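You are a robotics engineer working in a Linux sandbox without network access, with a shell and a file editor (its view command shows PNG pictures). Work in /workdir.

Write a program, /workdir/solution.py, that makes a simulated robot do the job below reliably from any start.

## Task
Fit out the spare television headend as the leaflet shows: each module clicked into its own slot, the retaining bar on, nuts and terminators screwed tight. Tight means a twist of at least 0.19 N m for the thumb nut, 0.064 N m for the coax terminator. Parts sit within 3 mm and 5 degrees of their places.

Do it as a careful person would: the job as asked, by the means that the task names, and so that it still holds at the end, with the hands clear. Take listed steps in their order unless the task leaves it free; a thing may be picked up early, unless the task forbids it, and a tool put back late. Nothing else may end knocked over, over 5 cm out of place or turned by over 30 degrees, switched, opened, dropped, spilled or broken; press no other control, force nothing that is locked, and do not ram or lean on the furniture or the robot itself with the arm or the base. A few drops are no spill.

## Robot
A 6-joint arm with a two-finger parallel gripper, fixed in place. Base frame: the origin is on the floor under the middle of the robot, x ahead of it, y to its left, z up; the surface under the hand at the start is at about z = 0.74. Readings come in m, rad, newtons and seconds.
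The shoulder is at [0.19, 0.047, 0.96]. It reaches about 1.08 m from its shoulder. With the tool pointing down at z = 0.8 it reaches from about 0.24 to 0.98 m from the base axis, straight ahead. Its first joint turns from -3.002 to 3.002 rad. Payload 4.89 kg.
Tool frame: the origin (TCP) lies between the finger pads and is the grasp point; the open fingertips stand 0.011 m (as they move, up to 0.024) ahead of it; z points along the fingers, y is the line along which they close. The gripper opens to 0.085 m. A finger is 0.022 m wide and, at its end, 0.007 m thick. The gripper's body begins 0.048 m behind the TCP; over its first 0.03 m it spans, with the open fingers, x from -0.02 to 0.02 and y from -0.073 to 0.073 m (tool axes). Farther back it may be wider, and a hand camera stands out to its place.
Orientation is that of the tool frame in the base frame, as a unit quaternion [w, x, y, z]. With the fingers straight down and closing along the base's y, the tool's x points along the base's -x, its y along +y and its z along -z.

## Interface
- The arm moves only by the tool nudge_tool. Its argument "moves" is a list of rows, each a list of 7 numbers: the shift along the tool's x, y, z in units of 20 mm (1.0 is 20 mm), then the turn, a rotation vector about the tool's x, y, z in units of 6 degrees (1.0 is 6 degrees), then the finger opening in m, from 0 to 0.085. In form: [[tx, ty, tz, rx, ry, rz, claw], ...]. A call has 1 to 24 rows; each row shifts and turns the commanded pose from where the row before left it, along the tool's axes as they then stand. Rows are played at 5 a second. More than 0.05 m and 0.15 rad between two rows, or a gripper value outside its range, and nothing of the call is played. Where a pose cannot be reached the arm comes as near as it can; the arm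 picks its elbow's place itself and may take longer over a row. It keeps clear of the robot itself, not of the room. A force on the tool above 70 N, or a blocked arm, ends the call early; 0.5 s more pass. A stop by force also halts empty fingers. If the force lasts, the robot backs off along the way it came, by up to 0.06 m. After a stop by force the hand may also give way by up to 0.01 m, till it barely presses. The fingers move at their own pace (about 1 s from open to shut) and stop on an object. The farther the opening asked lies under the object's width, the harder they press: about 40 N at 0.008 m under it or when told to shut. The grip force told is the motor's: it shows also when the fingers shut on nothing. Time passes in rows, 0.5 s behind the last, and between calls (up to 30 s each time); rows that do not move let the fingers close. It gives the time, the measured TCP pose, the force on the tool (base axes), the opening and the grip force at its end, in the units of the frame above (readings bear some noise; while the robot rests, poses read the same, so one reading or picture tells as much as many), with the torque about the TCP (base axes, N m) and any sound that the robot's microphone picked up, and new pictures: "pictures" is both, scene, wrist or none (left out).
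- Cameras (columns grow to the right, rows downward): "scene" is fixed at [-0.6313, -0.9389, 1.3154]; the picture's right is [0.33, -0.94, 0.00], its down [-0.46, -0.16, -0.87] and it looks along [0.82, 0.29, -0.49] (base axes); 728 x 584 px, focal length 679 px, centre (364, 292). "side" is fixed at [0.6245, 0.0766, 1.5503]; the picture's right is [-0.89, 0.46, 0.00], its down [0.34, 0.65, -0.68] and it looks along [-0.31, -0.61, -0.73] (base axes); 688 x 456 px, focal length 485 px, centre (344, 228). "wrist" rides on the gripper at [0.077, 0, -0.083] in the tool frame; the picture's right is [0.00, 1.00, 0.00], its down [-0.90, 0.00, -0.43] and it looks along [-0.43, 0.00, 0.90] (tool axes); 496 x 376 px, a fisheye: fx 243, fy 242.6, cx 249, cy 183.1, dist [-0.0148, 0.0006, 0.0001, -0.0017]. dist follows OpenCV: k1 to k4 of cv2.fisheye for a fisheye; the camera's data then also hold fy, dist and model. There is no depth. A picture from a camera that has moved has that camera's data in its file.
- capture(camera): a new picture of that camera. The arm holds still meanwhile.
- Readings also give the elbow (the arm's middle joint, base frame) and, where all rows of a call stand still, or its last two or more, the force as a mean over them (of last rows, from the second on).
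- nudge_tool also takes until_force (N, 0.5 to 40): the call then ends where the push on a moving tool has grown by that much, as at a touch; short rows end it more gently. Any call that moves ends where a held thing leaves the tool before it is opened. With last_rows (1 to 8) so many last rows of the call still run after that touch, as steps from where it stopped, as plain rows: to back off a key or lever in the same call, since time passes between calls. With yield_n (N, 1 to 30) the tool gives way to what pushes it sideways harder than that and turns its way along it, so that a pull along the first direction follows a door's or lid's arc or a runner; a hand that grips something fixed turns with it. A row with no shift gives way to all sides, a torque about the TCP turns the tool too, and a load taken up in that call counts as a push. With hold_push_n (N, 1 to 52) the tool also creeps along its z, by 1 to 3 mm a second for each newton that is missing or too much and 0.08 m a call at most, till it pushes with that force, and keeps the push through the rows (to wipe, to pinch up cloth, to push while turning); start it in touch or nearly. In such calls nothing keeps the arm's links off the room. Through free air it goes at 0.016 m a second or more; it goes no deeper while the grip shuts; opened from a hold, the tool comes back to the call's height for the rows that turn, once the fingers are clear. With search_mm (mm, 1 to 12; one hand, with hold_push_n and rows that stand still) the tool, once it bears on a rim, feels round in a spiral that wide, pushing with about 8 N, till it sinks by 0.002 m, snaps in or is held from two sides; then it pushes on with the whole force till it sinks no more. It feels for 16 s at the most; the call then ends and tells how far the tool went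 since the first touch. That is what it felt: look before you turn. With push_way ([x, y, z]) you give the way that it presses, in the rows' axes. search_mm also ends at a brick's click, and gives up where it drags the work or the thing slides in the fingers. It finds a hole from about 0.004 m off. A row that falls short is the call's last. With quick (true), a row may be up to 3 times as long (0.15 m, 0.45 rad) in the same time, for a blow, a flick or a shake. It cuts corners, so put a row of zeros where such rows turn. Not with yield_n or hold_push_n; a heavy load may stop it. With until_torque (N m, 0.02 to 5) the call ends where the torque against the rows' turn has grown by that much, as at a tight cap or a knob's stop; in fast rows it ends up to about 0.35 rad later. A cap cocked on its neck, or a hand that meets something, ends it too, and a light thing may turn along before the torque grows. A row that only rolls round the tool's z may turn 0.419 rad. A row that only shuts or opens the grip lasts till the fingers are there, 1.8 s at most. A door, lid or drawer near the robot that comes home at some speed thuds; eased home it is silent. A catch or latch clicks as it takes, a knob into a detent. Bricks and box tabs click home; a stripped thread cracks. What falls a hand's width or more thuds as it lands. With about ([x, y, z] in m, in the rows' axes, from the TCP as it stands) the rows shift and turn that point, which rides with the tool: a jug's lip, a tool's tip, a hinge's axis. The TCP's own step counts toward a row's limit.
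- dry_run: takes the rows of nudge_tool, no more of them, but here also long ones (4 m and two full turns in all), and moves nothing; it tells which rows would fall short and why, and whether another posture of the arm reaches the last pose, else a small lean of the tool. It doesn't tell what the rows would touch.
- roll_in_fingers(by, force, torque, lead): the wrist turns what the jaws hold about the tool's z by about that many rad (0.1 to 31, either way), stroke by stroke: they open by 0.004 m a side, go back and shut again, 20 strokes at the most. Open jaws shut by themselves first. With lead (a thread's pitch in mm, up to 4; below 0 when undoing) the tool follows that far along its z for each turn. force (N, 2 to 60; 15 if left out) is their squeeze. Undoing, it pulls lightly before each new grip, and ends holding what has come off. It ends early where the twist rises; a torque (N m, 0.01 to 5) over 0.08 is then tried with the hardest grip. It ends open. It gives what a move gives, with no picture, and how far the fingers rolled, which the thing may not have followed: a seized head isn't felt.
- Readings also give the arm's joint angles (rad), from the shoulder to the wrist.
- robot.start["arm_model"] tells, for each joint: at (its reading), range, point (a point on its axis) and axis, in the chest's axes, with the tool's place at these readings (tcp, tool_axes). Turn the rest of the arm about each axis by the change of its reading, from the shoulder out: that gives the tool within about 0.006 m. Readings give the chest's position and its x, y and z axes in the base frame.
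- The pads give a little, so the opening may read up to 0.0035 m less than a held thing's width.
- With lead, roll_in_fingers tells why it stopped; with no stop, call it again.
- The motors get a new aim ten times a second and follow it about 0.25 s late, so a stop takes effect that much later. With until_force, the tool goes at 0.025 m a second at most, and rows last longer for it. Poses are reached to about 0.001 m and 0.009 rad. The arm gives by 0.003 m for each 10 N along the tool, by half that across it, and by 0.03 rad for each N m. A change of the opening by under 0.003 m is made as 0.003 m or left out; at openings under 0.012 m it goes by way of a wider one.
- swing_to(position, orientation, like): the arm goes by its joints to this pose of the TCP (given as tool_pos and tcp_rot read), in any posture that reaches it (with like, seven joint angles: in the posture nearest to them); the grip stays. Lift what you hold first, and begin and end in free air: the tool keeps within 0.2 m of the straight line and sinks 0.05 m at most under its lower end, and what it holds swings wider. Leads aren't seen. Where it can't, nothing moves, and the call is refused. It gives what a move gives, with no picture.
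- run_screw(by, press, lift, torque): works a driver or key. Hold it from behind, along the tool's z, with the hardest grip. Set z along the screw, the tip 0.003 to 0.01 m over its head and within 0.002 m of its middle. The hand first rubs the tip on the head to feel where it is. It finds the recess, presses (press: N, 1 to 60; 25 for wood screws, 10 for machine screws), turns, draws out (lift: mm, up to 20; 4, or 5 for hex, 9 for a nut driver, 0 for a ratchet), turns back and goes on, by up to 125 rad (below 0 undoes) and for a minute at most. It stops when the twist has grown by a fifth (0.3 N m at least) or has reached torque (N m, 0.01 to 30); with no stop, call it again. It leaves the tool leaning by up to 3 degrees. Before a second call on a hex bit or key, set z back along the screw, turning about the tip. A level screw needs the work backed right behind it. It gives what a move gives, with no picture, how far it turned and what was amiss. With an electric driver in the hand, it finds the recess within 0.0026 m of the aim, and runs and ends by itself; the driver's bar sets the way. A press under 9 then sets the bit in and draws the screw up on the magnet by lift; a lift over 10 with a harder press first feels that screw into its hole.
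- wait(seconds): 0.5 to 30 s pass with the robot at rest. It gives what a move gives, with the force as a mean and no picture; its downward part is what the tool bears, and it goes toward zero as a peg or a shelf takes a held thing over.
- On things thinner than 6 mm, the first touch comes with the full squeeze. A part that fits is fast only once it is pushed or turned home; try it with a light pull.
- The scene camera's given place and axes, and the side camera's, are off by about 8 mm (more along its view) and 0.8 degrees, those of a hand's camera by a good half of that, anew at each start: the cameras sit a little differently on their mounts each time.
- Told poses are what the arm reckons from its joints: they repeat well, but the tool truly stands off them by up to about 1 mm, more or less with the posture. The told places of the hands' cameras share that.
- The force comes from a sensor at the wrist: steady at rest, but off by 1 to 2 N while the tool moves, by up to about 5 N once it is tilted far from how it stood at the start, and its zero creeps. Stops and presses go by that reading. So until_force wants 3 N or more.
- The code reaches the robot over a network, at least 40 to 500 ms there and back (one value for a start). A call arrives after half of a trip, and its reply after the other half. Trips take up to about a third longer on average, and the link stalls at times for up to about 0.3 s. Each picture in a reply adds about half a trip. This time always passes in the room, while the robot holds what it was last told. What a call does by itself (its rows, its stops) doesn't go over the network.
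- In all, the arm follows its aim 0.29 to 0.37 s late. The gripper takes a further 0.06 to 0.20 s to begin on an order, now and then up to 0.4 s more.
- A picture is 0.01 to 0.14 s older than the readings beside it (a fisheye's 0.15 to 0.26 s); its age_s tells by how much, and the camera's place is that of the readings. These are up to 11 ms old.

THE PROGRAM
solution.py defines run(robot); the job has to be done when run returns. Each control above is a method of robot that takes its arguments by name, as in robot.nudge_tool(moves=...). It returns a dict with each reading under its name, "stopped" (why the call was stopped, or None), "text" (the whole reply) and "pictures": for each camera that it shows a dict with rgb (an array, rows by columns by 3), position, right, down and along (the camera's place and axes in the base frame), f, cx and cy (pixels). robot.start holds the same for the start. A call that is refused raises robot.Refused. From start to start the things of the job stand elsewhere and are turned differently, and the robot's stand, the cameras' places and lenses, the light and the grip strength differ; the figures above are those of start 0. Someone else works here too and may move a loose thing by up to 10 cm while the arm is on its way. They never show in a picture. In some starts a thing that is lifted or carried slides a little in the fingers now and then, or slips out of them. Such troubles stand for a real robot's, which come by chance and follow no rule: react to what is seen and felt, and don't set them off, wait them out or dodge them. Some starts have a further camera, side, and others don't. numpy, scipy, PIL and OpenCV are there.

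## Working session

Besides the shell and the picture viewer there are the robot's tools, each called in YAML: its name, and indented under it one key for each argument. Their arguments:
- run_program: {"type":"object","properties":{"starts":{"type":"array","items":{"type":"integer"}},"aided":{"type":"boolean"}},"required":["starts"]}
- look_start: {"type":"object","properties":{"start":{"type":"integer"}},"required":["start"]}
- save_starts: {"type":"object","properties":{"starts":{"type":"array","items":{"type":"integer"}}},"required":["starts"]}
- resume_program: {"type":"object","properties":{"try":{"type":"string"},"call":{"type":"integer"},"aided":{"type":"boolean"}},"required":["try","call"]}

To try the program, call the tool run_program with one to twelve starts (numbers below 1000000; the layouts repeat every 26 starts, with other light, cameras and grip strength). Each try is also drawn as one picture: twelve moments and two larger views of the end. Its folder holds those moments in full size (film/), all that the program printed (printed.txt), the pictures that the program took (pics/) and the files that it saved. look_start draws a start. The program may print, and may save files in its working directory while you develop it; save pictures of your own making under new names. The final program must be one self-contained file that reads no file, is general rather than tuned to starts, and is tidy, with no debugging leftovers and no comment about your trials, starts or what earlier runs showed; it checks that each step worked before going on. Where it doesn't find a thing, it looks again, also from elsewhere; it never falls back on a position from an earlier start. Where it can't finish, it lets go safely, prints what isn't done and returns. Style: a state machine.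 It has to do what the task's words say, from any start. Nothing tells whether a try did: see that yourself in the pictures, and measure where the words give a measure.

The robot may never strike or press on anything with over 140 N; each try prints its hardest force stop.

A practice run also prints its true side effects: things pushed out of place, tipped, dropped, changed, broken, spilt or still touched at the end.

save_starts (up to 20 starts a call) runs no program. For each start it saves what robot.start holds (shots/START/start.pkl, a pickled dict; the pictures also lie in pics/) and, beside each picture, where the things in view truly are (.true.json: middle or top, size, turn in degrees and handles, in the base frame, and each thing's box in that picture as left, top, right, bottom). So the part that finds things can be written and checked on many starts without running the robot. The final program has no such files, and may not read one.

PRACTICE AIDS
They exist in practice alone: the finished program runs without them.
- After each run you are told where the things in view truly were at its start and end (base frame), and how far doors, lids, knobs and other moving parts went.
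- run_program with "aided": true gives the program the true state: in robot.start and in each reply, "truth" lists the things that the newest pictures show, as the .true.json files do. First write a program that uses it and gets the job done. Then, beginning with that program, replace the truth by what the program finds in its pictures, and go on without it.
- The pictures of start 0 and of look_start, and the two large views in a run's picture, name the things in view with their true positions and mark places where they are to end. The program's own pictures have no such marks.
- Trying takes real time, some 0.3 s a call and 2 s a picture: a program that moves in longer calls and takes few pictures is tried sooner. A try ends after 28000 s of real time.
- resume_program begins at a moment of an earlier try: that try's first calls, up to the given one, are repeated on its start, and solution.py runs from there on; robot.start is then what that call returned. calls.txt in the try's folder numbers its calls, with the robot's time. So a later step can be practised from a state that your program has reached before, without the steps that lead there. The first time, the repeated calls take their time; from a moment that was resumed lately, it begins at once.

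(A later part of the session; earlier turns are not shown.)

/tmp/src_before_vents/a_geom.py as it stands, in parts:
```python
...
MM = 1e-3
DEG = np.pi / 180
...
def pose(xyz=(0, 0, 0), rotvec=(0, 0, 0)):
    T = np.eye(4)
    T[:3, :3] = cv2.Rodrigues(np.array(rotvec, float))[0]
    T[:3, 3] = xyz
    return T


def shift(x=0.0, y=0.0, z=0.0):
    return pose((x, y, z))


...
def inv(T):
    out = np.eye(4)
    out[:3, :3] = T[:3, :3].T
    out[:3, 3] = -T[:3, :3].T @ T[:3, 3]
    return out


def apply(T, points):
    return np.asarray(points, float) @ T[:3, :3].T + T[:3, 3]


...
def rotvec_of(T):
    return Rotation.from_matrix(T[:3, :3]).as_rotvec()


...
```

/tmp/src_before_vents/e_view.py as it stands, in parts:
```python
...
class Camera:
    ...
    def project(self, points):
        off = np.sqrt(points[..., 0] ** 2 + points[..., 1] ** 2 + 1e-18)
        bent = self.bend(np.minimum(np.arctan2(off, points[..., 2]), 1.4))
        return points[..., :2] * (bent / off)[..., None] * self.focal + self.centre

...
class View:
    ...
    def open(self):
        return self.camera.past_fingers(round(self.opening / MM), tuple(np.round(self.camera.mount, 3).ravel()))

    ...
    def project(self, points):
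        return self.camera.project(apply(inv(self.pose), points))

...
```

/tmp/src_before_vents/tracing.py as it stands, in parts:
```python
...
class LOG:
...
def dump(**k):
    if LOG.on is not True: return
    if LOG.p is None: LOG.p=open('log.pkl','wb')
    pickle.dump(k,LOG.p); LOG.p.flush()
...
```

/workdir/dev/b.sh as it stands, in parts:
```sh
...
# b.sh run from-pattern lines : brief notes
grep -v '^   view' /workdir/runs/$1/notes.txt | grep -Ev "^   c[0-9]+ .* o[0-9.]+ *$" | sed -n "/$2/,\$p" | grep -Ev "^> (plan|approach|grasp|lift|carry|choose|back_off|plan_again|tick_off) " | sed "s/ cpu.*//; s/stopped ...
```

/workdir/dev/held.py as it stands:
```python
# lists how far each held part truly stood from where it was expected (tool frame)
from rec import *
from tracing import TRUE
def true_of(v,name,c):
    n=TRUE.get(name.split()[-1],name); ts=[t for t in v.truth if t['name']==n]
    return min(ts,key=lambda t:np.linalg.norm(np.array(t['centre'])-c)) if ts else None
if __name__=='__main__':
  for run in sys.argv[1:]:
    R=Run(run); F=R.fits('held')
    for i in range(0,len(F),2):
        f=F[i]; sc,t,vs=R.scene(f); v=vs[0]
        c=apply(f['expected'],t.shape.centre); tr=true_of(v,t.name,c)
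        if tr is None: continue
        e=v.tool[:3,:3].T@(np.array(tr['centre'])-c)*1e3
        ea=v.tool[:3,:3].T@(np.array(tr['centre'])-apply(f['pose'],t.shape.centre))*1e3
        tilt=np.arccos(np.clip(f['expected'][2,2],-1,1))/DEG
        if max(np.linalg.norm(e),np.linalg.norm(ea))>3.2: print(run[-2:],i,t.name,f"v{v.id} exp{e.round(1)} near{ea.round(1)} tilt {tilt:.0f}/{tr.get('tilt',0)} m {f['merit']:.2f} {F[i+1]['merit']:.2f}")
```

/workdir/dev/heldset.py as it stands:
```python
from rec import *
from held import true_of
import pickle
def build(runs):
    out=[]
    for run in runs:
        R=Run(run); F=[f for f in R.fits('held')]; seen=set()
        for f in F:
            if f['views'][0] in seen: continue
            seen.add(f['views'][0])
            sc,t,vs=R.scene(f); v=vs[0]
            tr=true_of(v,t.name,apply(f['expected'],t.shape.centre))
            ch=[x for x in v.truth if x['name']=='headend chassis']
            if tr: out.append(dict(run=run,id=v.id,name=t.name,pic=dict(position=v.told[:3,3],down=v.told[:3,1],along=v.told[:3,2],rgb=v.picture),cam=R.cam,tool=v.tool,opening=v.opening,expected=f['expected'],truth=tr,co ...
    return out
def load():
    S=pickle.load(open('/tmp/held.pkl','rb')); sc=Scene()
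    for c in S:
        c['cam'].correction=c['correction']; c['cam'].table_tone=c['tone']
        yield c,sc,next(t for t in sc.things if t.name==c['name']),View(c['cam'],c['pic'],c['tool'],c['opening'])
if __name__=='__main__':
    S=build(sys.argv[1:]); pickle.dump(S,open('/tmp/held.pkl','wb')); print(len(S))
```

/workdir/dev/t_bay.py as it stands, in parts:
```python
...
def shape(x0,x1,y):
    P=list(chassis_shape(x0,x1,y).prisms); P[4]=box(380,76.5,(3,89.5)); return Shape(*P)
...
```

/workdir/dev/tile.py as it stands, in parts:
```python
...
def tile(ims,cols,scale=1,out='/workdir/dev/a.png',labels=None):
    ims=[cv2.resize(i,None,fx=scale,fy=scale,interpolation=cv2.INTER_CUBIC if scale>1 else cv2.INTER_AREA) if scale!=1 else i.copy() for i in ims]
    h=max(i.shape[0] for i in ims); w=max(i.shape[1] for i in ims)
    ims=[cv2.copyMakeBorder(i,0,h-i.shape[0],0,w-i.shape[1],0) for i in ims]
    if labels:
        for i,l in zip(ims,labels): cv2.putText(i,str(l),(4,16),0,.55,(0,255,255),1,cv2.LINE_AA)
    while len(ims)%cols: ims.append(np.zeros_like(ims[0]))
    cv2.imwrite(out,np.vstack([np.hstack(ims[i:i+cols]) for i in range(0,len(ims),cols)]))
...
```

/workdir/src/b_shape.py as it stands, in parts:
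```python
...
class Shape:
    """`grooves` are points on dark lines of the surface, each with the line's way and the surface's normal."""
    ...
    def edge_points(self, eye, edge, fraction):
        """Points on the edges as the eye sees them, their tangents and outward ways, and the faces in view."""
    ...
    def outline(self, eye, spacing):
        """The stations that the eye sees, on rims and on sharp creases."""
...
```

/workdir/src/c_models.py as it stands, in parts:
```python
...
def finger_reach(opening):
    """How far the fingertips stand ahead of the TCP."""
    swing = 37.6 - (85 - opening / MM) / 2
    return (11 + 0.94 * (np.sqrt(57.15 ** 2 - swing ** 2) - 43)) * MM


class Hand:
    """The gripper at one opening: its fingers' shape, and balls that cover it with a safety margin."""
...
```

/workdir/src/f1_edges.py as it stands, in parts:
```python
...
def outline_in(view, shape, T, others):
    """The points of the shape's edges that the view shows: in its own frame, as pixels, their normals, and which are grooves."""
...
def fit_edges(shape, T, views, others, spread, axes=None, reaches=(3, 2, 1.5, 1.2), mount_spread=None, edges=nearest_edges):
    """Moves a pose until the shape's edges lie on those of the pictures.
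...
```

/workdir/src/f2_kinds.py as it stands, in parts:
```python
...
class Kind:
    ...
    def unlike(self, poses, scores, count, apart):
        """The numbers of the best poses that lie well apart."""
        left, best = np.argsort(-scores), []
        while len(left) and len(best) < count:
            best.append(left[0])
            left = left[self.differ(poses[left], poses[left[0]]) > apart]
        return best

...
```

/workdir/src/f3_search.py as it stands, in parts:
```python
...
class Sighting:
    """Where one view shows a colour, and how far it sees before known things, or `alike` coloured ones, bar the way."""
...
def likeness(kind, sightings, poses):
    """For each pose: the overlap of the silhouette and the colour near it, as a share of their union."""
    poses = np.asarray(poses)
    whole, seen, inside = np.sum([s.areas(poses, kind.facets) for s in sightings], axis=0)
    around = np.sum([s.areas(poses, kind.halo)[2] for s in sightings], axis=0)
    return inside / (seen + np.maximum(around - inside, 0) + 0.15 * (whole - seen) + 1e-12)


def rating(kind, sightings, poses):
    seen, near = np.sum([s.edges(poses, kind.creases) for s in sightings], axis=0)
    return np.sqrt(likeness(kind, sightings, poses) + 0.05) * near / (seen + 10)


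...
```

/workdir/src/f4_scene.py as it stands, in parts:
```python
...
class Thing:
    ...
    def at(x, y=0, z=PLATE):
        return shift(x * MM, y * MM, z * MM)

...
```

```bash
cd /workdir/dev; export OMP_NUM_THREADS=1; cat > t_h8.py <<'EOF'
from heldset import *
import sys,time
LOG.on=False
k=int(sys.argv[1]); out=[]
for i,(c,sc,part,view) in enumerate(load()):
    if i%2!=k or not part.is_module: continue
    view.id=0; expected=inv(view.tool)@c['expected']
    kind, pads = part.kind, view.tool @ shift(z=finger_reach(view.opening) - 0.01)
    start = inv(pads) @ view.tool @ expected
    swings = [0] + [way * angle for angle in (3, 6, 9, 12, 16, 20, 25, 30, 35, 40, 46, 52, 60, 70) for way in (-1, 1)]
    slips = np.array(list(itertools.product(swings, (0, -3, 3, -6, 6, -9, 9), (0, -3, 3, 6, 9))))
    seeds = np.array([pads @ pose((x * MM, 0, z * MM), (0, swing * DEG, 0)) @ start for swing, x, z in slips])
    odds = 1 - 0.003 * np.abs(slips[:, 0]) - 0.008 * np.hypot(slips[:, 1], slips[:, 2])
    S=[Sighting(view, kind.colour)]
    scores = odds * rating(kind, S, seeds)
    C=[]
    def add(tag,T,support):
        D=inv(pads) @ T @ inv(start)
        err=inv(view.tool)[:3,:3]@(np.array(c['truth']['centre'])-apply(T,part.shape.centre))*1e3
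        C.append(dict(tag=tag,T=T,sup=support,slide=D[:3,3]*1e3,swing=rotvec_of(D)/DEG,err=err,ext=len(np.unique(outline_in(view, part.shape, T, [])[1] // 8, axis=0)),like=likeness(kind,S,[T])[0]))
    add('exp',*fit_edges(part.shape, seeds[0], [view], [], (.01,)*6, view.tool, reaches=(1.5,)))
    add('tight',*fit_edges(part.shape, seeds[0], [view], [], (.5,.4,.5,.3,.2,.3), pads, reaches=(3,2,1.5)))
    for j in [0, *kind.unlike(seeds, scores, 10, 4 * MM)]:
        add(j,*fit_edges(part.shape, seeds[j], [view], [], (2, 0.4, 2, 0.3, 2, 0.3), view.tool, reaches=(5, 3, 2, 1.5)))
    out.append(dict(i=i,run=c['run'],id=c['id'],name=part.name,C=C,truth=c['truth'],tool=view.tool,opening=view.opening,start=start,expected=c['expected']))
pickle.dump(out,open(f'/tmp/h8_{k}.pkl','wb'))
EOF
time (python t_h8.py 0 & python t_h8.py 1; wait); python - <<'EOF'
import pickle
R=pickle.load(open('/tmp/h8_0.pkl','rb')); print(len(R)); print(R[3]['truth']); print(R[20]['truth'])
EOF
```

```text
80
{'name': 'power module', 'centre': [0.528, -0.485, 0.919], 'size': [0.047, 0.092, 0.107], 'yaw': -135.0, 'tilt': 10, 'foot_top_z': [0.862, 0.977]}
{'name': 'channel card', 'centre': [0.437, -0.509, 0.922], 'size': [0.025, 0.092, 0.107], 'yaw': -135.0, 'tilt': 1, 'foot_top_z': [0.868, 0.976]}
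real	0m50.947s
user	1m35.735s
sys	0m2.399s
```

```bash
cd /workdir/dev; cat > t_h8r.py <<'EOF'
import pickle,numpy as np
np.set_printoptions(suppress=True,precision=1,linewidth=200)
R=sorted(pickle.load(open('/tmp/h8_0.pkl','rb'))+pickle.load(open('/tmp/h8_1.pkl','rb')),key=lambda r:r['i'])
DEG=np.pi/180
def cur(C):
    def sc(k,c): return c['sup']*np.exp(0.08*(k==0)-0.02*np.linalg.norm(c['slide'])-0.06*np.linalg.norm(c['swing'])*DEG)*c['ext']**.25
    return max(enumerate(C[2:]),key=lambda p:sc(*p))[1]
if __name__=='__main__':
  for n,f in dict(exp=lambda C:C[0],tight=lambda C:C[1],seed0=lambda C:C[2],cur=cur).items():
    E=np.array([np.linalg.norm(f(r['C'])['err']) for r in R]); X=np.array([f(r['C'])['err'] for r in R])
    print(n,len(E),np.median(E).round(2),np.quantile(E,.9).round(2),(E>2).sum(),(E>3).sum(),'med',np.median(X,0),'mad',np.median(abs(X-np.median(X,0)),0))
  for r in R:
    C=r['C']; b=cur(C); e=C[0]
    tl=lambda c:np.arccos(min(1,c['T'][2,2]))/DEG
    if np.linalg.norm(b['err'])>1.9 or np.linalg.norm(e['err'])>2.5:
        print(r['i'],r['run'][-2:],r['name'][:6],f"o{r['opening']*1e3:.0f} lean{np.arccos(-r['tool'][2,2])/DEG:.0f} tilt{r['truth'].get('tilt',0)}|exp{e['err']} t{tl(e):.0f} s{e['sup']:.2f}|ti{C[1]['err']} s{C[1]['sup']:.2f}|cur{b['err']} t{tl(b):.0f} s{b['sup']:.2f} sw{b['swing'][1]:.1f} x{b['ext']}")
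EOF
python t_h8r.py | cut -c1-190
```

```text
exp 161 1.55 4.81 53 33 med [-0.1 -0.1  0.9] mad [0.7 0.4 0.7]
tight 161 1.58 4.81 54 29 med [-0.  -0.3  0.5] mad [0.8 0.6 0.6]
seed0 161 1.58 4.5 46 25 med [ 0.2 -0.2  0. ] mad [0.8 0.6 0.7]
cur 161 1.56 3.79 39 19 med [ 0.1 -0.3 -0.1] mad [0.7 0.6 0.7]
61 48 power  o36 lean45 tilt15|exp[18.   0.2 19.1] t0 s0.30|ti[17.9  0.4 19.1] s0.32|cur[0.6 0.4 2.7] t15 s0.77 sw15.0 x62
62 48 power  o36 lean20 tilt10|exp[-3.6  0.1  0.7] t0 s0.70|ti[-3.8 -0.   0.9] s0.68|cur[-4.3 -0.   2.1] t0 s0.71 sw-0.0 x54
63 48 power  o36 lean20 tilt10|exp[-5.4  0.6  2.4] t0 s0.50|ti[-5.   0.6  2.6] s0.65|cur[0.5 0.6 1.7] t10 s0.73 sw-9.9 x62
64 48 power  o36 lean21 tilt9|exp[-4.5  0.8  2.2] t0 s0.63|ti[-4.7  0.6  2.2] s0.65|cur[0.1 0.9 2.1] t9 s0.74 sw-9.4 x61
65 48 power  o36 lean20 tilt10|exp[-4.9 -0.2  3.3] t0 s0.69|ti[-5.  -0.4  3. ] s0.71|cur[-4.8 -0.4  2.6] t0 s0.70 sw-0.1 x56
66 48 power  o36 lean20 tilt10|exp[-6.  -0.3  1.9] t0 s0.62|ti[-5.6 -0.6  2. ] s0.71|cur[-0.4 -0.   1.7] t10 s0.76 sw-10.0 x61
67 48 power  o36 lean20 tilt10|exp[-4.2 -0.2  1.8] t0 s0.70|ti[-4.5 -0.4  1.9] s0.71|cur[-4.7 -0.4  2.4] t0 s0.70 sw-0.0 x55
68 48 power  o36 lean20 tilt10|exp[-4.8 -0.3  1.7] t0 s0.70|ti[-4.9 -0.4  1.7] s0.71|cur[-4.9 -0.5  1.8] t0 s0.71 sw-0.0 x56
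69 48 power  o36 lean20 tilt11|exp[-5.4 -0.   2.2] t0 s0.70|ti[-5.4 -0.1  2.2] s0.70|cur[-5.4 -0.1  2.2] t0 s0.70 sw-0.0 x55
70 48 power  o36 lean20 tilt10|exp[-4.7 -0.7  2. ] t0 s0.72|ti[-4.8 -0.8  1.9] s0.71|cur[-4.8 -0.8  1.9] t0 s0.71 sw0.1 x55
71 48 power  o36 lean20 tilt10|exp[-5.8 -0.1  2.5] t0 s0.46|ti[-5.4 -0.1  2.7] s0.68|cur[-5.4 -0.1  2.7] t0 s0.68 sw-0.1 x55
80 74 power  o36 lean45 tilt3|exp[3.  0.7 1.5] t0 s0.19|ti[2.1 0.6 0.7] s0.19|cur[0.  0.6 0.7] t2 s0.76 sw2.0 x51
82 48 power  o36 lean45 tilt9|exp[3.5 0.2 7.8] t0 s0.22|ti[3.9 0.3 8. ] s0.35|cur[0.5 0.4 2. ] t9 s0.78 sw8.5 x50
84 48 blue c o36 lean0 tilt0|exp[0.6 0.1 0.1] t0 s0.37|ti[ 1.5  0.8 -0.2] s0.65|cur[ 1.7  0.8 -0. ] t1 s0.70 sw-1.0 x71
90 48 blank  o36 lean45 tilt2|exp[-0.5 -0.2  4.1] t0 s0.26|ti[ 1.  -1.   3.3] s0.43|cur[ 0.1 -1.2  0.4] t3 s0.64 sw-2.6 x151
126 53 orange o36 lean0 tilt1|exp[-1.4 -0.3 -0.8] t0 s0.39|ti[-1.2 -1.  -1.2] s0.61|cur[-1.2 -1.1 -1.3] t2 s0.66 sw1.7 x92
129 53 blue c o36 lean0 tilt1|exp[-1.6 -0.2 -0.3] t0 s0.49|ti[-1.5 -0.6 -0.8] s0.60|cur[-1.5 -0.6 -1.2] t1 s0.70 sw1.4 x93
131 53 green  o36 lean0 tilt0|exp[-1.3  0.8  6.6] t0 s0.17|ti[-2.3 -0.1  6.1] s0.38|cur[ 0.  -0.7 -0.8] t0 s0.73 sw0.0 x99
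132 53 purple o36 lean0 tilt0|exp[-1.2  1.   5.4] t0 s0.19|ti[-1.  -0.5  5.2] s0.36|cur[-0.8 -0.6 -0.9] t0 s0.65 sw0.3 x107
146 54 power  o36 lean55 tilt5|exp[0.7 0.3 4.6] t0 s0.31|ti[0.3 0.2 4.5] s0.49|cur[0.1 0.3 1.8] t4 s0.73 sw4.4 x46
148 54 blue c o36 lean0 tilt0|exp[ 0.9 -0.   1.3] t0 s0.30|ti[ 1.5 -1.   1.2] s0.60|cur[ 1.9 -0.9  1.2] t1 s0.66 sw-0.6 x70
149 54 white  o36 lean0 tilt0|exp[0.3 0.1 5.2] t0 s0.27|ti[-0.2 -0.7  4.8] s0.53|cur[-0.1 -0.7  4.2] t0 s0.57 sw-0.3 x72
150 54 green  o36 lean0 tilt0|exp[ 1.  -0.1  4.7] t0 s0.24|ti[ 0.5 -0.9  4. ] s0.64|cur[ 1.2 -1.   2.2] t0 s0.65 sw0.1 x70
152 54 yellow o36 lean0 tilt0|exp[ 1.  -0.   1.4] t0 s0.41|ti[ 1.2 -1.1  1.3] s0.78|cur[ 1.3 -1.1  1.1] t0 s0.77 sw0.1 x70
153 54 blank  o36 lean45 tilt1|exp[ 0.7 -0.4  0.8] t0 s0.69|ti[ 0.6 -0.7  0.5] s0.75|cur[ 1.6 -0.9 -0.7] t0 s0.81 sw0.4 x43
154 54 fan mo o72 lean1 tilt89|exp[-0.9 -0.5  2.4] t89 s0.23|ti[ 0.3 -0.5  1.6] s0.65|cur[ 1.2 -1.1  0.5] t90 s0.80 sw-0.3 x160
155 54 fan mo o36 lean45 tilt4|exp[2.9 0.6 3.2] t0 s0.06|ti[2.1 0.3 2.8] s0.69|cur[ 1.3 -0.3  0.7] t4 s0.88 sw4.0 x49
174 55 fan mo o36 lean45 tilt1|exp[-0.7 -0.   2.7] t0 s0.56|ti[-0.7 -0.4  2. ] s0.78|cur[ 0.  -0.6  0.4] t1 s0.97 sw0.8 x45
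184 56 orange o36 lean0 tilt0|exp[ 0.7  0.9 -1.1] t0 s0.45|ti[ 0.9  1.6 -1. ] s0.56|cur[ 0.9  1.6 -0.9] t1 s0.62 sw-0.5 x89
188 56 purple o36 lean0 tilt0|exp[0.4 1.5 0.3] t0 s0.57|ti[0.4 1.8 0. ] s0.57|cur[ 0.4  1.8 -0.5] t1 s0.76 sw1.3 x94
189 56 yellow o36 lean0 tilt0|exp[0.9 0.8 0.9] t0 s0.50|ti[1.1 1.3 0.6] s0.61|cur[ 1.3  1.4 -0.2] t1 s0.74 sw1.4 x96
192 56 fan mo o36 lean34 tilt89|exp[0.5 1.6 1.3] t89 s0.18|ti[-0.5  1.4  0.1] s0.56|cur[-0.   1.8 -1.5] t89 s0.82 sw0.7 x45
202 57 power  o36 lean45 tilt7|exp[3.7 0.5 4.3] t0 s0.19|ti[ 3.5 -0.   4. ] s0.38|cur[ 0.8 -0.1 -2.4] t7 s0.88 sw7.3 x51
206 57 green  o36 lean0 tilt0|exp[-1.   0.4 16.3] t0 s0.36|ti[-1.  -0.1 16.2] s0.40|cur[-1.3 -0.1 14.9] t1 s0.47 sw-1.3 x83
210 57 blank  o36 lean45 tilt0|exp[-0.5 -1.   0.7] t0 s0.27|ti[ 0.9 -0.8  0.3] s0.68|cur[ 1.8 -0.8 -0.2] t1 s0.65 sw-1.6 x142
211 57 fan mo o75 lean20 tilt88|exp[-1.9 -0.3  2.3] t89 s0.27|ti[-0.9 -0.9  1.6] s0.52|cur[ 0.7 -0.8  0.1] t89 s0.76 sw0.2 x87
220 58 power  o72 lean21 tilt89|exp[ 2.1 -0.8  0.9] t89 s0.35|ti[ 1.9 -0.3 -0.3] s0.50|cur[ 2.1 -0.3 -0.6] t89 s0.50 sw-0.3 x181
221 58 power  o36 lean45 tilt1|exp[0.3 0.6 2.9] t0 s0.28|ti[-0.   1.8  1.9] s0.66|cur[0.1 1.7 1.9] t1 s0.72 sw-1.0 x175
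223 58 blue c o36 lean1 tilt1|exp[ 0.2 -0.6  0.5] t0 s0.32|ti[ 0.6 -1.8 -0.1] s0.65|cur[ 0.7 -1.8 -0.3] t0 s0.68 sw-0.4 x82
225 58 green  o36 lean0 tilt0|exp[ 0.2 -0.5  1.5] t0 s0.30|ti[ 0.7 -1.8  1.1] s0.63|cur[ 1.  -1.7  0. ] t1 s0.68 sw1.1 x111
227 58 yellow o36 lean0 tilt1|exp[ 0.3 -1.   1.2] t0 s0.27|ti[ 0.9 -2.2  1.3] s0.68|cur[ 1.1 -2.3  1. ] t0 s0.74 sw0.2 x94
228 58 blank  o72 lean1 tilt89|exp[ 2.  -1.2  1.3] t90 s0.34|ti[ 1.4 -1.   0.7] s0.60|cur[ 1.2 -0.9  0.4] t88 s0.63 sw-1.2 x143
229 58 blank  o36 lean45 tilt1|exp[0.2 0.2 2.8] t0 s0.14|ti[-0.1  1.7  1.6] s0.46|cur[0.6 1.7 0.7] t2 s0.63 sw-1.6 x162
231 58 fan mo o36 lean35 tilt1|exp[-0.2  0.9  2.7] t0 s0.41|ti[0.2 2.1 1.6] s0.72|cur[0.3 2.1 1.2] t1 s0.74 sw-0.5 x153
242 59 power  o36 lean45 tilt2|exp[1.4 1.4 1.3] t0 s0.15|ti[2.  1.1 1.5] s0.85|cur[1.7 1.2 0.5] t2 s0.92 sw1.8 x55
263 60 power  o36 lean45 tilt1|exp[0.1 0.  2. ] t0 s0.20|ti[-0.6 -1.   1.5] s0.49|cur[-1.4 -1.   1.7] t1 s0.74 sw-1.0 x152
264 60 orange o36 lean0 tilt1|exp[-0.9 -0.9 12. ] t0 s0.20|ti[-0.5 -0.7 12.5] s0.28|cur[-1.4 -0.3  1.1] t1 s0.75 sw-0.9 x59
265 60 blue c o36 lean0 tilt0|exp[-1.2 -0.8  3.1] t0 s0.48|ti[-1.  -1.   2.2] s0.63|cur[-0.5 -1.   1.1] t0 s0.70 sw-0.2 x67
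266 60 white  o36 lean45 tilt0|exp[-1.2 -0.2  1.4] t0 s0.64|ti[-1.4 -0.5  1.8] s0.68|cur[-1.3 -0.5  1.9] t1 s0.77 sw-0.8 x149
271 60 blank  o36 lean45 tilt1|exp[-0.3  0.9  1.6] t0 s0.34|ti[0.8 0.5 1.9] s0.64|cur[1.7 0.8 1. ] t1 s0.75 sw0.6 x36
272 60 fan mo o36 lean45 tilt1|exp[0.8 1.  0.6] t0 s0.29|ti[1.5 0.9 1.1] s0.92|cur[1.3 0.8 1.3] t1 s0.96 sw0.4 x42
302 61 blank  o36 lean54 tilt1|exp[ 1.9 -1.4  1. ] t0 s0.34|ti[ 1.4 -1.5  0.9] s0.38|cur[-0.4 -1.5 -0.9] t1 s0.61 sw-0.4 x150
303 61 blank  o36 lean36 tilt89|exp[ 2.5 -1.3  1.7] t89 s0.27|ti[ 2.4 -0.9  1.6] s0.26|cur[ 1.7  0.3 -1.4] t87 s0.67 sw-1.3 x156
305 61 fan mo o36 lean45 tilt0|exp[ 1.5 -1.3  2.7] t0 s0.26|ti[ 0.9 -1.1  2.2] s0.48|cur[-0.8 -1.2 -0.2] t0 s0.68 sw0.1 x149
320 62 blank  o72 lean1 tilt92|exp[0.6 0.2 4.8] t90 s0.12|ti[0.5 0.4 4.6] s0.13|cur[-0.  -0.8 -3.3] t93 s0.65 sw-3.0 x162
321 62 blank  o36 lean45 tilt1|exp[ 0.3 -0.5  0.7] t0 s0.41|ti[-0.3 -0.6  0.2] s0.58|cur[-0.3 -0.5 -4.9] t6 s0.88 sw6.1 x43
322 62 blank  o36 lean39 tilt6|exp[-0.2  0.1 -4.3] t0 s0.83|ti[-0.2 -0.  -4.3] s0.87|cur[ 0.1 -0.  -4.2] t1 s0.99 sw-0.5 x43
323 62 blank  o36 lean39 tilt4|exp[-2.2  0.9  0.2] t0 s0.32|ti[-1.7  0.9  0.4] s0.50|cur[ 3.1  0.9 -4. ] t4 s0.91 sw-3.9 x41
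324 62 blank  o36 lean46 tilt89|exp[ 2.3  0.7 -3.3] t89 s0.75|ti[ 2.2  0.6 -3.5] s0.98|cur[ 2.1  0.6 -3.4] t89 s0.99 sw-0.3 x34
325 62 blank  o36 lean45 tilt1|exp[ 0.2 -0.6  1.4] t0 s0.35|ti[-0.1 -0.8  0.9] s0.45|cur[-0.9 -0.5 -4. ] t7 s0.87 sw6.5 x43
326 62 blank  o36 lean38 tilt6|exp[-0.9  0.1 -3.8] t1 s0.77|ti[-0.7  0.1 -3.8] s0.81|cur[-0.3  0.2 -3.7] t1 s0.91 sw-0.6 x43
327 62 blank  o36 lean39 tilt5|exp[-1.9  0.3 -1.8] t0 s0.71|ti[-1.6  0.3 -1.7] s0.70|cur[ 0.6  0.3 -5.3] t1 s0.97 sw0.4 x41
328 62 blank  o36 lean51 tilt92|exp[ 2.4  0.5 -3.7] t90 s0.13|ti[ 1.6  0.6 -4.1] s0.85|cur[ 1.9  0.5 -3.3] t91 s0.99 sw-1.9 x41
329 62 blank  o36 lean45 tilt5|exp[2.5 0.2 3.7] t0 s0.04|ti[2.1 0.2 3.4] s0.16|cur[ 1.7 -0.2 -3.7] t5 s0.80 sw5.1 x41
```

```bash
cd /workdir/dev; export OMP_NUM_THREADS=1; cat > t_h9.py <<'EOF'
from heldset import *
from t_h8r import R,cur
LOG.on=False
want=[int(a) for a in sys.argv[1:]]; ims=[]; lab=[]
RR={r['i']:r for r in R}
for i,(c,sc,t,v) in enumerate(load()):
    if i in want:
        C=RR[i]['C']
        for tag,T in (('raw',None),('exp',C[0]['T']),('cur',cur(C)['T'])):
            pts,px,n,d=outline_in(v,t.shape,C[0]['T'],[])
            lo=np.maximum(px.min(0)-25,0).astype(int); hi=(px.max(0)+25).astype(int)
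            s=4; im=cv2.resize(v.picture,None,fx=s,fy=s,interpolation=cv2.INTER_CUBIC); im=np.uint8(255*(im/255)**0.6)
            if T is not None:
                for p in outline_in(v,t.shape,T,[])[1]: cv2.circle(im,tuple(((p+.5)*s).astype(int)),1,(255,0,0),-1)
            ims.append(im[lo[1]*s:hi[1]*s,lo[0]*s:hi[0]*s]); lab.append(f'{i} {tag}')
tile(ims,3,1,labels=lab)
EOF
python t_h9.py 321 153
```

```text
(no output)
```

View /workdir/dev/a.png

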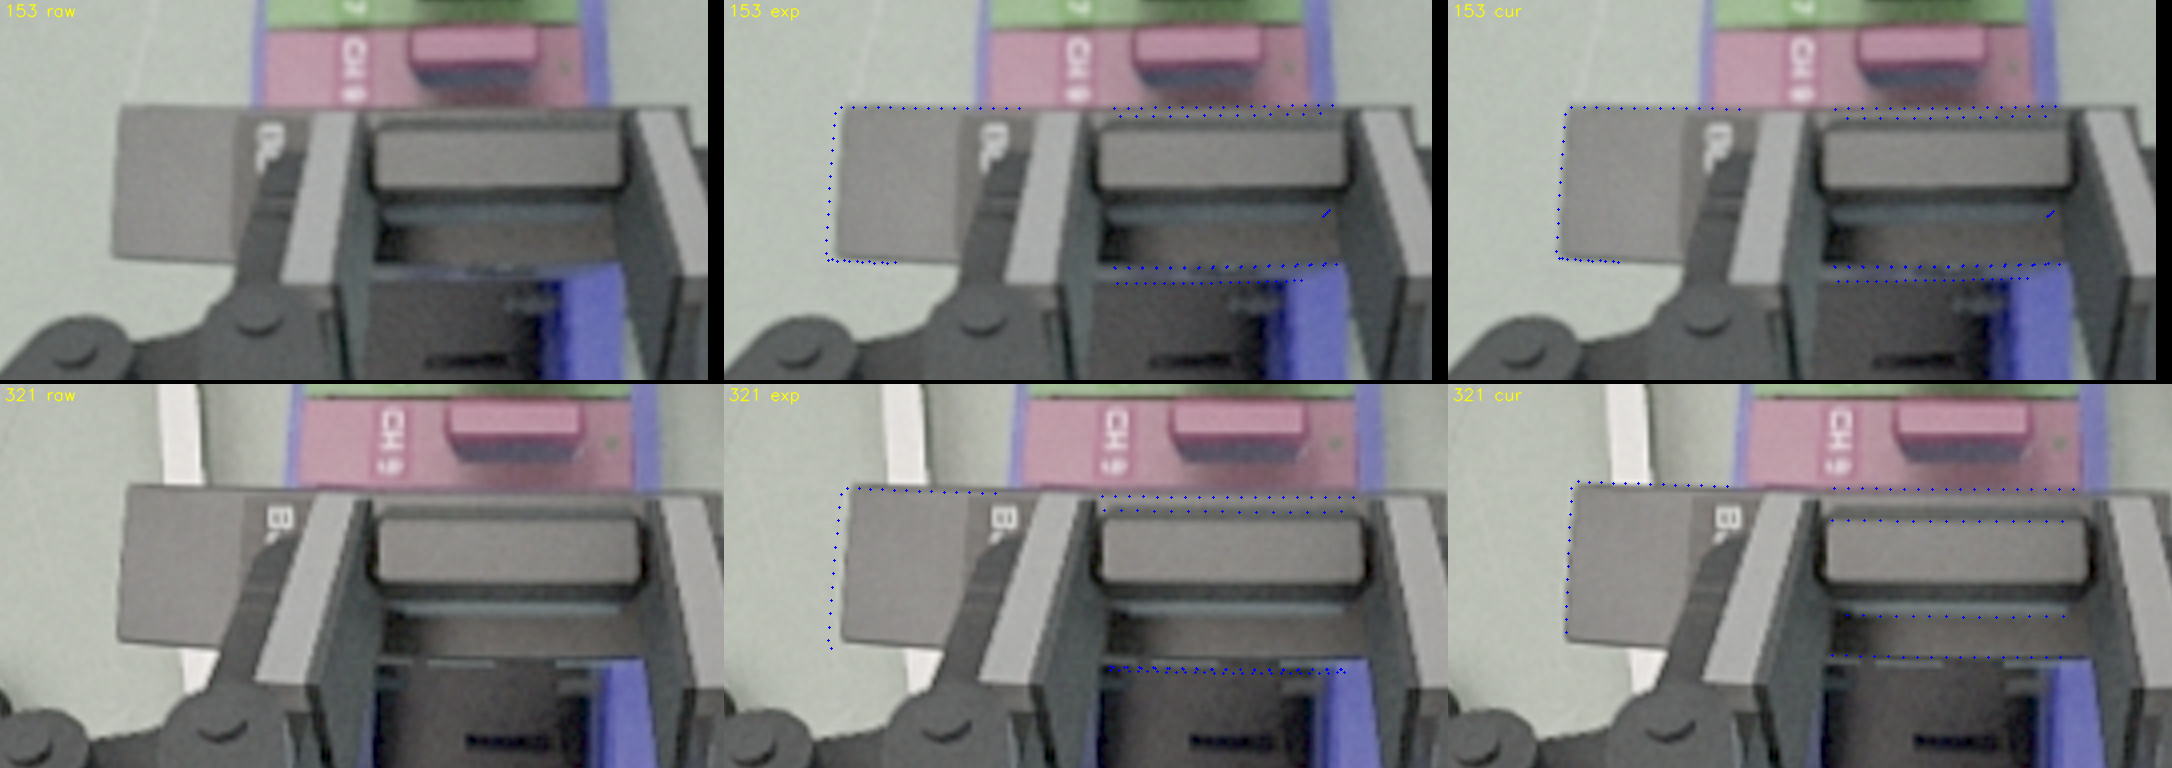

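```bash
cd /workdir/dev; export OMP_NUM_THREADS=1; cat > t_h10.py <<'EOF'
from heldset import *
from t_h8r import R,cur
LOG.on=False
RR={r['i']:r for r in R}
import collections
out=collections.defaultdict(list); ims=[];lab=[]
for i,(c,sc,t,v) in enumerate(load()):
    if i in RR and c['run'].startswith('020'):
        r=RR[i]; e=r['C'][0]; b=cur(r['C'])
        if np.linalg.norm(e['err'])<1.8 and r['truth'].get('tilt',0)<2:
            cen=inv(v.tool)[:3,:3]@(apply(b['T'],t.shape.centre)-apply(e['T'],t.shape.centre))*1e3
            out[c['run']].append([*b['slide'],b['swing'][1],*cen])
    if i in (321,153,315,184):
        s=4; im=cv2.resize(v.picture,None,fx=s,fy=s,interpolation=cv2.INTER_CUBIC); im=np.uint8(255*(im/255)**0.6)
        H=Hand.at(v.opening).shape; H=Shape(*H.prisms[:2]); eye=apply(inv(v.tool),v.eye)
        pts=H.edge_points(eye,*H.outline(eye,0.0008))[0]
        px=v.project(apply(v.tool,pts))
        for p in px: cv2.circle(im,tuple(((p+.5)*s).astype(int)),1,(255,0,0),-1)
        lo=np.maximum(px.min(0)-15,0).astype(int); hi=(px.max(0)+15).astype(int)
        ims.append(im[lo[1]*s:hi[1]*s,lo[0]*s:hi[0]*s]); lab.append(f"{i} {v.opening*1e3:.1f}")
        print(i,c['run'],(c['correction'][:3,3]*1e3).round(1),(rotvec_of(c['correction'])/DEG).round(2))
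for k,v in out.items(): print(k,len(v),np.median(v,0).round(1),np.std(v,0).round(1))
tile(ims,2,1,labels=lab)
EOF
python t_h10.py
```

```text
153 020_start54 [-4.8  0.7 -9.1] [-0.7  0.1  0.5]
184 020_start56 [-0.9 -2.4 -1.1] [-0.6 -0.3 -0.1]
315 020_start62 [ 3.6 -0.5  1.1] [ 0.3  0.1 -0.1]
321 020_start62 [ 3.6 -0.5  1.1] [ 0.3  0.1 -0.1]
020_start48 6 [-0.3 -0.2  0.2 -0.7 -0.9 -0.3  0.2] [0.4 0.1 0.4 0.5 0.2 0.2 0.4]
020_start52 9 [ 0.2  0.5  0.7 -0.3 -0.5  0.6  0.8] [0.5 0.8 0.8 0.8 0.3 1.  0.8]
020_start53 7 [-0.9  0.6  0.5  0.5 -0.2  0.8  0.5] [0.5 0.4 0.6 0.7 0.5 0.6 0.8]
020_start54 5 [-1.   0.7  0.2  0.4 -0.3  0.9  0.3] [0.3 0.1 0.4 0.8 0.5 0.2 0.5]
020_start55 8 [-0.8  0.   0.1  0.6 -0.6  0.1  0.1] [0.5 0.5 0.6 0.8 0.6 0.6 0.5]
020_start56 7 [-0.8 -0.3  0.8  0.4 -0.2 -0.5  1. ] [0.7 0.5 0.4 0.9 0.2 0.7 0.4]
020_start57 7 [-0.9  0.3  0.4  0.3 -0.5  0.4  0.5] [0.5 0.1 0.7 0.9 0.8 0.2 0.8]
020_start58 6 [-1.1  0.9  0.6  0.7 -0.6  1.2  0.7] [0.5 0.1 0.5 0.6 0.2 0.1 0.5]
020_start59 7 [-1.   0.   0.1  1.1 -0.2  0.   0.4] [0.7 0.2 0.3 0.6 0.4 0.3 0.3]
020_start60 5 [-0.7  0.2 -0.1  0.3 -0.1  0.2 -0.1] [0.9 0.1 0.6 0.9 0.3 0.1 0.6]
020_start61 10 [-0.5  0.1  0.7  0.3 -0.   0.1  0.7] [0.7 0.2 0.7 0.8 0.3 0.3 0.7]
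020_start62 10 [-1.  -0.3  0.9  0.7 -0.5 -0.4  1. ] [1.  0.6 1.  2.4 0.6 0.8 2. ]
```

View /workdir/dev/a.png

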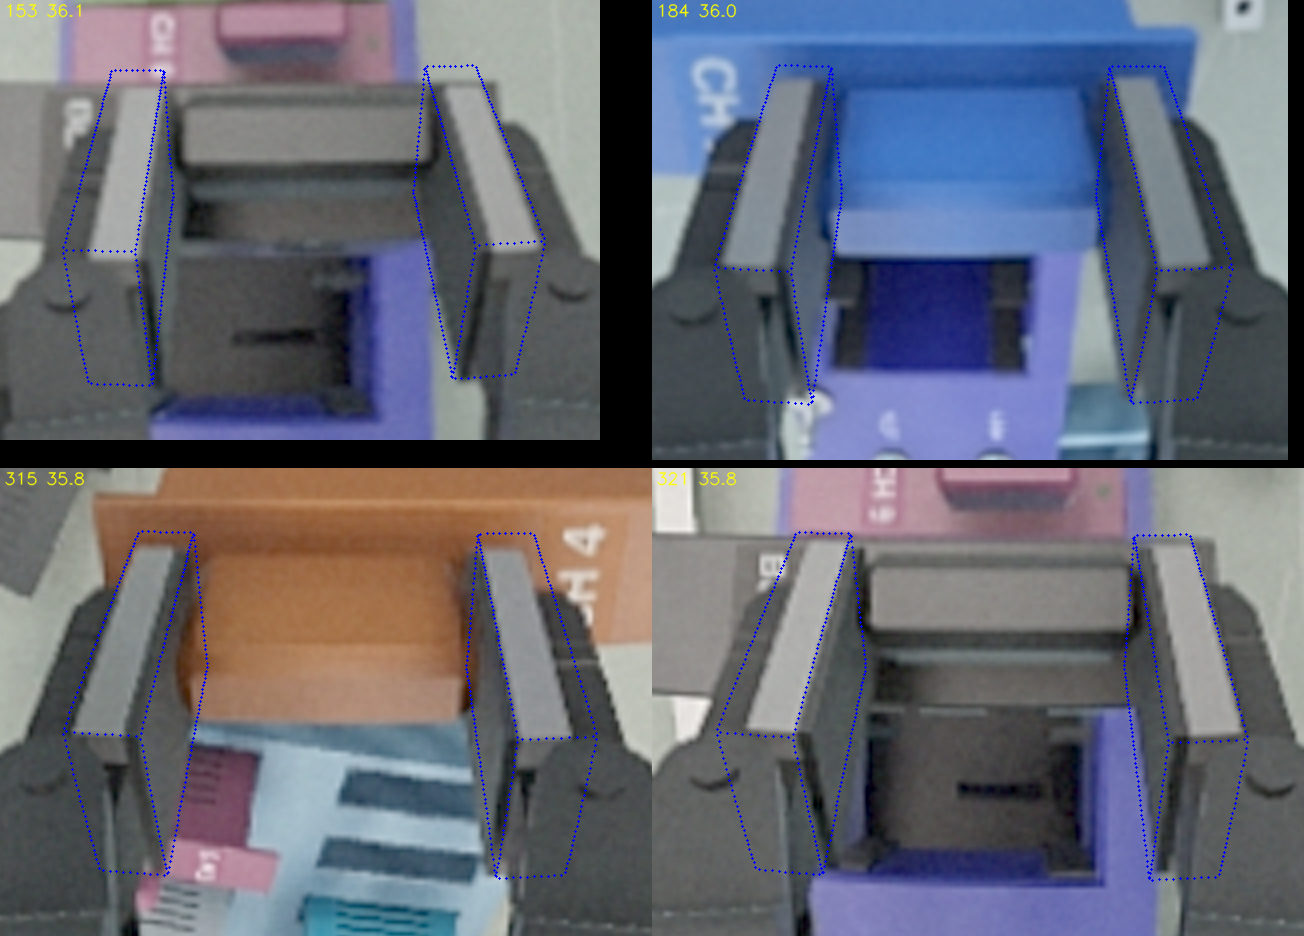

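```bash
cd /workdir/dev; export OMP_NUM_THREADS=1; cat > t_h11.py <<'EOF'
from heldset import *
from t_h8r import R,cur
LOG.on=False
RR={r['i']:r for r in R}
k=int(sys.argv[1]); out={}
SP=dict(a=((2,.4,2,.3,2,.3),0),b=((2,1.2,2,.3,2,.3),0),c=((1,1.2,1,.3,.7,.3),1),d=((.7,1.2,.7,.5,.3,.5),1),e=((.5,.8,.5,.3,.15,.3),1))
for i,(c,sc,part,view) in enumerate(load()):
    if i%2!=k or i not in RR: continue
    r=RR[i]; pads=view.tool @ shift(z=finger_reach(view.opening) - 0.01); start=r['start']
    kind=part.kind
    swings = [0] + [way * angle for angle in (3, 6, 9, 12, 16, 20, 25, 30, 35, 40, 46, 52, 60, 70) for way in (-1, 1)]
    slips = np.array(list(itertools.product(swings, (0, -3, 3, -6, 6, -9, 9), (0, -3, 3, 6, 9))))
    seeds = np.array([pads @ pose((x * MM, 0, z * MM), (0, swing * DEG, 0)) @ start for swing, x, z in slips])
    out[i]={}
    for key,(sp,ax) in SP.items():
        C=[]
        for j in [x['tag'] for x in r['C'][2:]]:
            T,support=fit_edges(part.shape, seeds[j], [view], [], sp, pads if ax else view.tool, reaches=(5, 3, 2, 1.5))
            D=inv(pads) @ T @ inv(start)
            err=inv(view.tool)[:3,:3]@(np.array(c['truth']['centre'])-apply(T,part.shape.centre))*1e3
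            C.append(dict(tag=j,T=T,sup=support,slide=D[:3,3]*1e3,swing=rotvec_of(D)/DEG,err=err,ext=len(np.unique(outline_in(view, part.shape, T, [])[1] // 8, axis=0))))
        out[i][key]=C
pickle.dump(out,open(f'/tmp/h11_{k}.pkl','wb'))
EOF
time (python t_h11.py 0 & python t_h11.py 1; wait)
cat > t_h11r.py <<'EOF'
from t_h8r import *
O={**pickle.load(open('/tmp/h11_0.pkl','rb')),**pickle.load(open('/tmp/h11_1.pkl','rb'))}
RR={r['i']:r for r in R}
def pick(C,bonus=.08,ks=.02,kw=.06):
    return max(enumerate(C),key=lambda p:p[1]['sup']*np.exp(bonus*(p[0]==0)-ks*np.linalg.norm(p[1]['slide'][[0,2]])-kw*np.linalg.norm(p[1]['swing'])*DEG)*p[1]['ext']**.25)[1]
I=[i for i in sorted(O) if not 62<=i<=71 and not 322<=i<=329]
if __name__=='__main__':
  for key in 'abcde':
    for bonus in (.08,.2,.35):
        B=[pick(O[i][key],bonus) for i in I]
        E=np.array([np.linalg.norm(b['err'][[0,2]]) for b in B])
        TE=np.array([abs(np.arccos(min(1,b['T'][2,2]))/DEG-RR[i]['truth'].get('tilt',0)) for b,i in zip(B,I)])
        print(key,bonus,len(E),np.median(E).round(2),np.quantile(E,.9).round(2),(E>2).sum(),(E>3).sum(),'tilt err',TE.mean().round(2),(TE>1.3).sum(),(TE>2.5).sum(),[i for i,e in zip(I,E) if e>3],'hard',[round(float(np.linalg.norm(pick(O[i][key],bonus)['err'][[0,2]]))) for i in [*range(62,72),*range(322,330)]])
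EOF
python t_h11r.py
```

```text
a 0.08 143 1.08 1.89 13 4 tilt err 0.6 7 1 [149, 206, 320, 321] hard [5, 2, 2, 5, 2, 5, 5, 6, 5, 6, 4, 5, 4, 4, 4, 5, 4, 4]
a 0.2 143 1.11 1.89 13 5 tilt err 0.63 6 2 [82, 131, 149, 206, 320] hard [5, 5, 5, 5, 2, 5, 5, 6, 5, 6, 4, 5, 4, 0, 4, 4, 4, 4]
a 0.35 143 1.13 2.13 15 6 tilt err 0.66 6 4 [82, 131, 149, 155, 206, 320] hard [5, 5, 5, 5, 5, 5, 5, 6, 5, 6, 4, 4, 4, 0, 4, 4, 4, 4]
b 0.08 143 1.02 1.97 14 5 tilt err 0.63 10 2 [102, 206, 250, 320, 321] hard [5, 1, 1, 6, 1, 5, 1, 1, 5, 6, 4, 5, 4, 4, 4, 5, 4, 2]
b 0.2 143 0.95 1.96 13 4 tilt err 0.63 8 3 [82, 155, 206, 320] hard [5, 1, 1, 6, 1, 5, 5, 6, 5, 6, 4, 5, 4, 2, 4, 3, 4, 2]
b 0.35 143 1.02 2.02 15 5 tilt err 0.64 8 4 [82, 132, 155, 206, 320] hard [5, 1, 5, 6, 1, 5, 5, 6, 5, 6, 4, 2, 5, 2, 4, 3, 4, 2]
c 0.08 143 1.01 2.13 16 7 tilt err 0.72 15 4 [61, 82, 149, 150, 206, 250, 320] hard [4, 6, 1, 6, 1, 5, 1, 1, 5, 6, 4, 5, 4, 1, 4, 5, 3, 9]
c 0.2 143 1.01 2.19 17 9 tilt err 0.73 11 5 [61, 82, 131, 149, 150, 155, 206, 250, 320] hard [4, 6, 5, 6, 1, 5, 5, 6, 5, 6, 4, 5, 4, 1, 4, 2, 4, 9]
c 0.35 143 1.02 2.3 20 11 tilt err 0.77 10 6 [61, 82, 131, 132, 146, 149, 150, 155, 206, 250, 320] hard [4, 6, 5, 6, 6, 5, 5, 6, 5, 6, 4, 1, 4, 1, 4, 2, 4, 9]
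d 0.08 143 1.02 2.19 17 10 tilt err 0.75 14 8 [61, 82, 149, 150, 155, 206, 212, 250, 303, 320] hard [4, 6, 1, 6, 6, 5, 5, 6, 5, 6, 4, 5, 4, 2, 4, 5, 3, 5]
d 0.2 143 1.0 2.19 17 9 tilt err 0.73 11 7 [61, 82, 146, 149, 150, 155, 206, 250, 320] hard [4, 6, 5, 6, 6, 5, 5, 6, 5, 6, 4, 5, 4, 1, 4, 2, 4, 5]
d 0.35 143 1.0 2.27 19 9 tilt err 0.69 10 6 [61, 82, 132, 146, 149, 150, 155, 206, 320] hard [4, 6, 5, 6, 6, 5, 5, 6, 5, 6, 4, 1, 4, 1, 4, 2, 4, 5]
e 0.08 143 1.08 2.34 19 9 tilt err 0.87 13 10 [61, 131, 150, 155, 206, 212, 271, 303, 320] hard [4, 6, 1, 6, 6, 5, 5, 6, 5, 6, 4, 5, 4, 2, 4, 5, 3, 5]
e 0.2 143 1.08 2.37 20 9 tilt err 0.75 11 7 [61, 82, 131, 146, 149, 150, 155, 206, 320] hard [4, 6, 5, 6, 6, 5, 5, 6, 5, 6, 4, 5, 4, 2, 4, 2, 4, 5]
e 0.35 143 1.05 2.45 21 11 tilt err 0.72 10 6 [61, 82, 90, 131, 132, 146, 149, 150, 155, 206, 320] hard [4, 6, 5, 6, 6, 5, 5, 6, 5, 6, 4, 5, 4, 2, 4, 2, 4, 5]
real	3m7.164s
user	5m55.289s
sys	0m10.166s
```

```bash
cd /workdir/runs; for r in 020_start53 020_start60 020_start61 020_start62; do echo $r; grep -B4 'did not go into' $r/notes.txt | grep -E 'stopped|!!' | sed 's/stopped in row [0-9]*: //; s/the force on the tool //' | cut -c1-150; done | head -50; grep -A12 '> insert orange' 020_start52/notes.txt | cut -c1-150
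```

```text
020_start53
   c76 t290.8 n16 p[448.7,-516.9,928.4] d[-0.1,0.1,4.2] r[1,3,-4] F[-0.2,-0.4,-1.2] o0.036 {'until_force': 7} changed by as much as was asked; the com
!! orange card: it did not go into its slot
   c82 t309.8 n16 p[447.8,-517.1,929.0] d[-0.8,-0.6,4.6] r[5,-12,4] F[1.4,-0.6,0.7] o0.036 {'until_force': 7} changed by as much as was asked; the com
!! orange card: it did not go into its slot
020_start60
   c137 t481.9 n16 p[681.9,369.2,928.7] d[0.3,0.1,4.8] r[2,-3,5] F[0.7,-0.5,-1.1] o0.036 {'until_force': 7} changed by as much as was asked; the comma
!! green card: it did not go into its slot
020_start61
   c118 t411.8 n16 p[581.8,282.0,928.5] d[-0.1,-0.6,4.4] r[10,-1,1] F[-1.6,-1.3,0.3] o0.0358 {'until_force': 7} changed by as much as was asked; the c
!! white card: it did not go into its slot
   c208 t678.0 n16 p[582.7,178.0,924.6] d[0.9,0.5,4.1] r[4,3,7] F[-3.6,-0.4,1.4] o0.0358 {'until_force': 7} changed by as much as was asked; the comma
!! blank filler: it did not go into its slot
   c215 t701.0 n16 p[582.1,178.1,925.6] d[0.4,0.3,5.1] r[1,0,1] F[-2.3,-0.7,1.9] o0.0358 {'until_force': 7} changed by as much as was asked; the comma
!! blank filler: it did not go into its slot
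   c222 t724.6 n16 p[582.5,177.2,929.0] d[0.2,0.7,5.4] r[14,-1,2] F[-2.5,-1.1,1.7] o0.0358 {'until_force': 7} changed by as much as was asked; the com
!! blank filler: it did not go into its slot
020_start62
   c204 t694.8 n16 p[633.3,-169.1,935.0] d[-0.3,-0.1,6.7] r[4,5,-4] F[-1.9,-0.6,-0.6] o0.0358 {'until_force': 7} changed by as much as was asked; the 
!! blank filler: it did not go into its slot
   c211 t717.5 n16 p[633.5,-169.2,934.9] d[-0.0,-0.2,6.6] r[0,-2,5] F[-1.4,-0.8,-0.4] o0.0358 {'until_force': 7} changed by as much as was asked; the 
!! blank filler: it did not go into its slot
   c218 t742.0 n16 p[633.4,-174.1,935.2] d[-0.2,-0.7,1.2] r[10,4,1] F[-3.9,1.4,4.2] o0.0358 {'until_force': 7} changed by as much as was asked; the co
!! blank filler: it did not go into its slot
   c256 t871.3 n16 p[632.8,-169.0,935.7] d[-0.5,0.3,7.4] r[1,-5,-2] F[-1.2,-0.4,-0.1] o0.0358 {'until_force': 7} changed by as much as was asked; the 
!! blank filler: it did not go into its slot
   c263 t894.3 n16 p[633.3,-167.2,935.3] d[-0.3,0.4,6.8] r[-4,-6,-7] F[-1.3,-0.9,-1.6] o0.0358 {'until_force': 7} changed by as much as was asked; the
!! blank filler: it did not go into its slot
   c270 t918.2 n16 p[634.9,-169.1,937.8] d[-0.7,0.1,5.0] r[3,-1,2] F[-2.4,-0.9,-1.4] o0.0358 {'until_force': 7} changed by as much as was asked; the c
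!! blank filler: it did not go into its slot
> insert orange card t285 w482
   c76 t286.9 n1 p[412.4,-554.0,978.8] d[0.3,-0.6,-0.8] r[-3,-4,-1] F[0.2,-0.3,-1.2] o0.036   
   c77 t289.8 n11 p[412.1,-553.7,943.9] d[-0.0,-0.3,-0.7] r[-3,-4,-1] F[-0.4,0.0,-0.9] o0.036 {'until_force': 6}  
   c78 t293.8 n16 p[411.9,-553.6,924.5] d[-0.2,-0.2,-0.1] r[-5,-1,1] F[-1.0,-0.4,-0.2] o0.036 {'until_force': 7}  
   c79 t297.9 n17 p[412.0,-553.4,868.4] d[-0.1,-0.0,3.8] r[-5,-1,-1] F[-3.1,0.4,9.0] o0.036 {'until_force': 20}  
   c80 t300.0 n1 p[411.8,-553.5,868.4] d[-0.3,-0.1,3.8] r[-5,-1,-1] F[0.0,0.2,0.5] o0.0545   
   c81 t302.3 n8 p[412.7,-553.2,924.0] d[0.6,0.4,-0.6] r[-4,-3,-1] F[0.1,-0.2,-0.7] o0.0545   
> press orange card t302 w502
   c82 t304.0 n1 p[412.6,-553.4,924.4] d[0.5,0.2,-0.2] r[-1,1,-1] F[0.3,-0.2,-0.6] o0.0   
   c83 t306.0 n6 p[412.7,-553.4,903.7] d[0.3,0.7,0.1] r[2,1,-2] F[0.2,-0.5,-0.3] o0.0   
   c84 t309.1 n17 p[412.6,-554.7,883.1] d[0.2,-0.6,22.2] r[0,0,-2] F[1.0,0.0,1.9] o0.0 {'until_force': 25} stopped in row 13: the force on the tool ch
  press 0.2 snap
   c85 t310.2 n2 p[411.9,-553.4,902.8] d[-0.5,0.7,-0.8] r[2,1,-2] F[-0.1,0.0,-0.2] o0.0   
```

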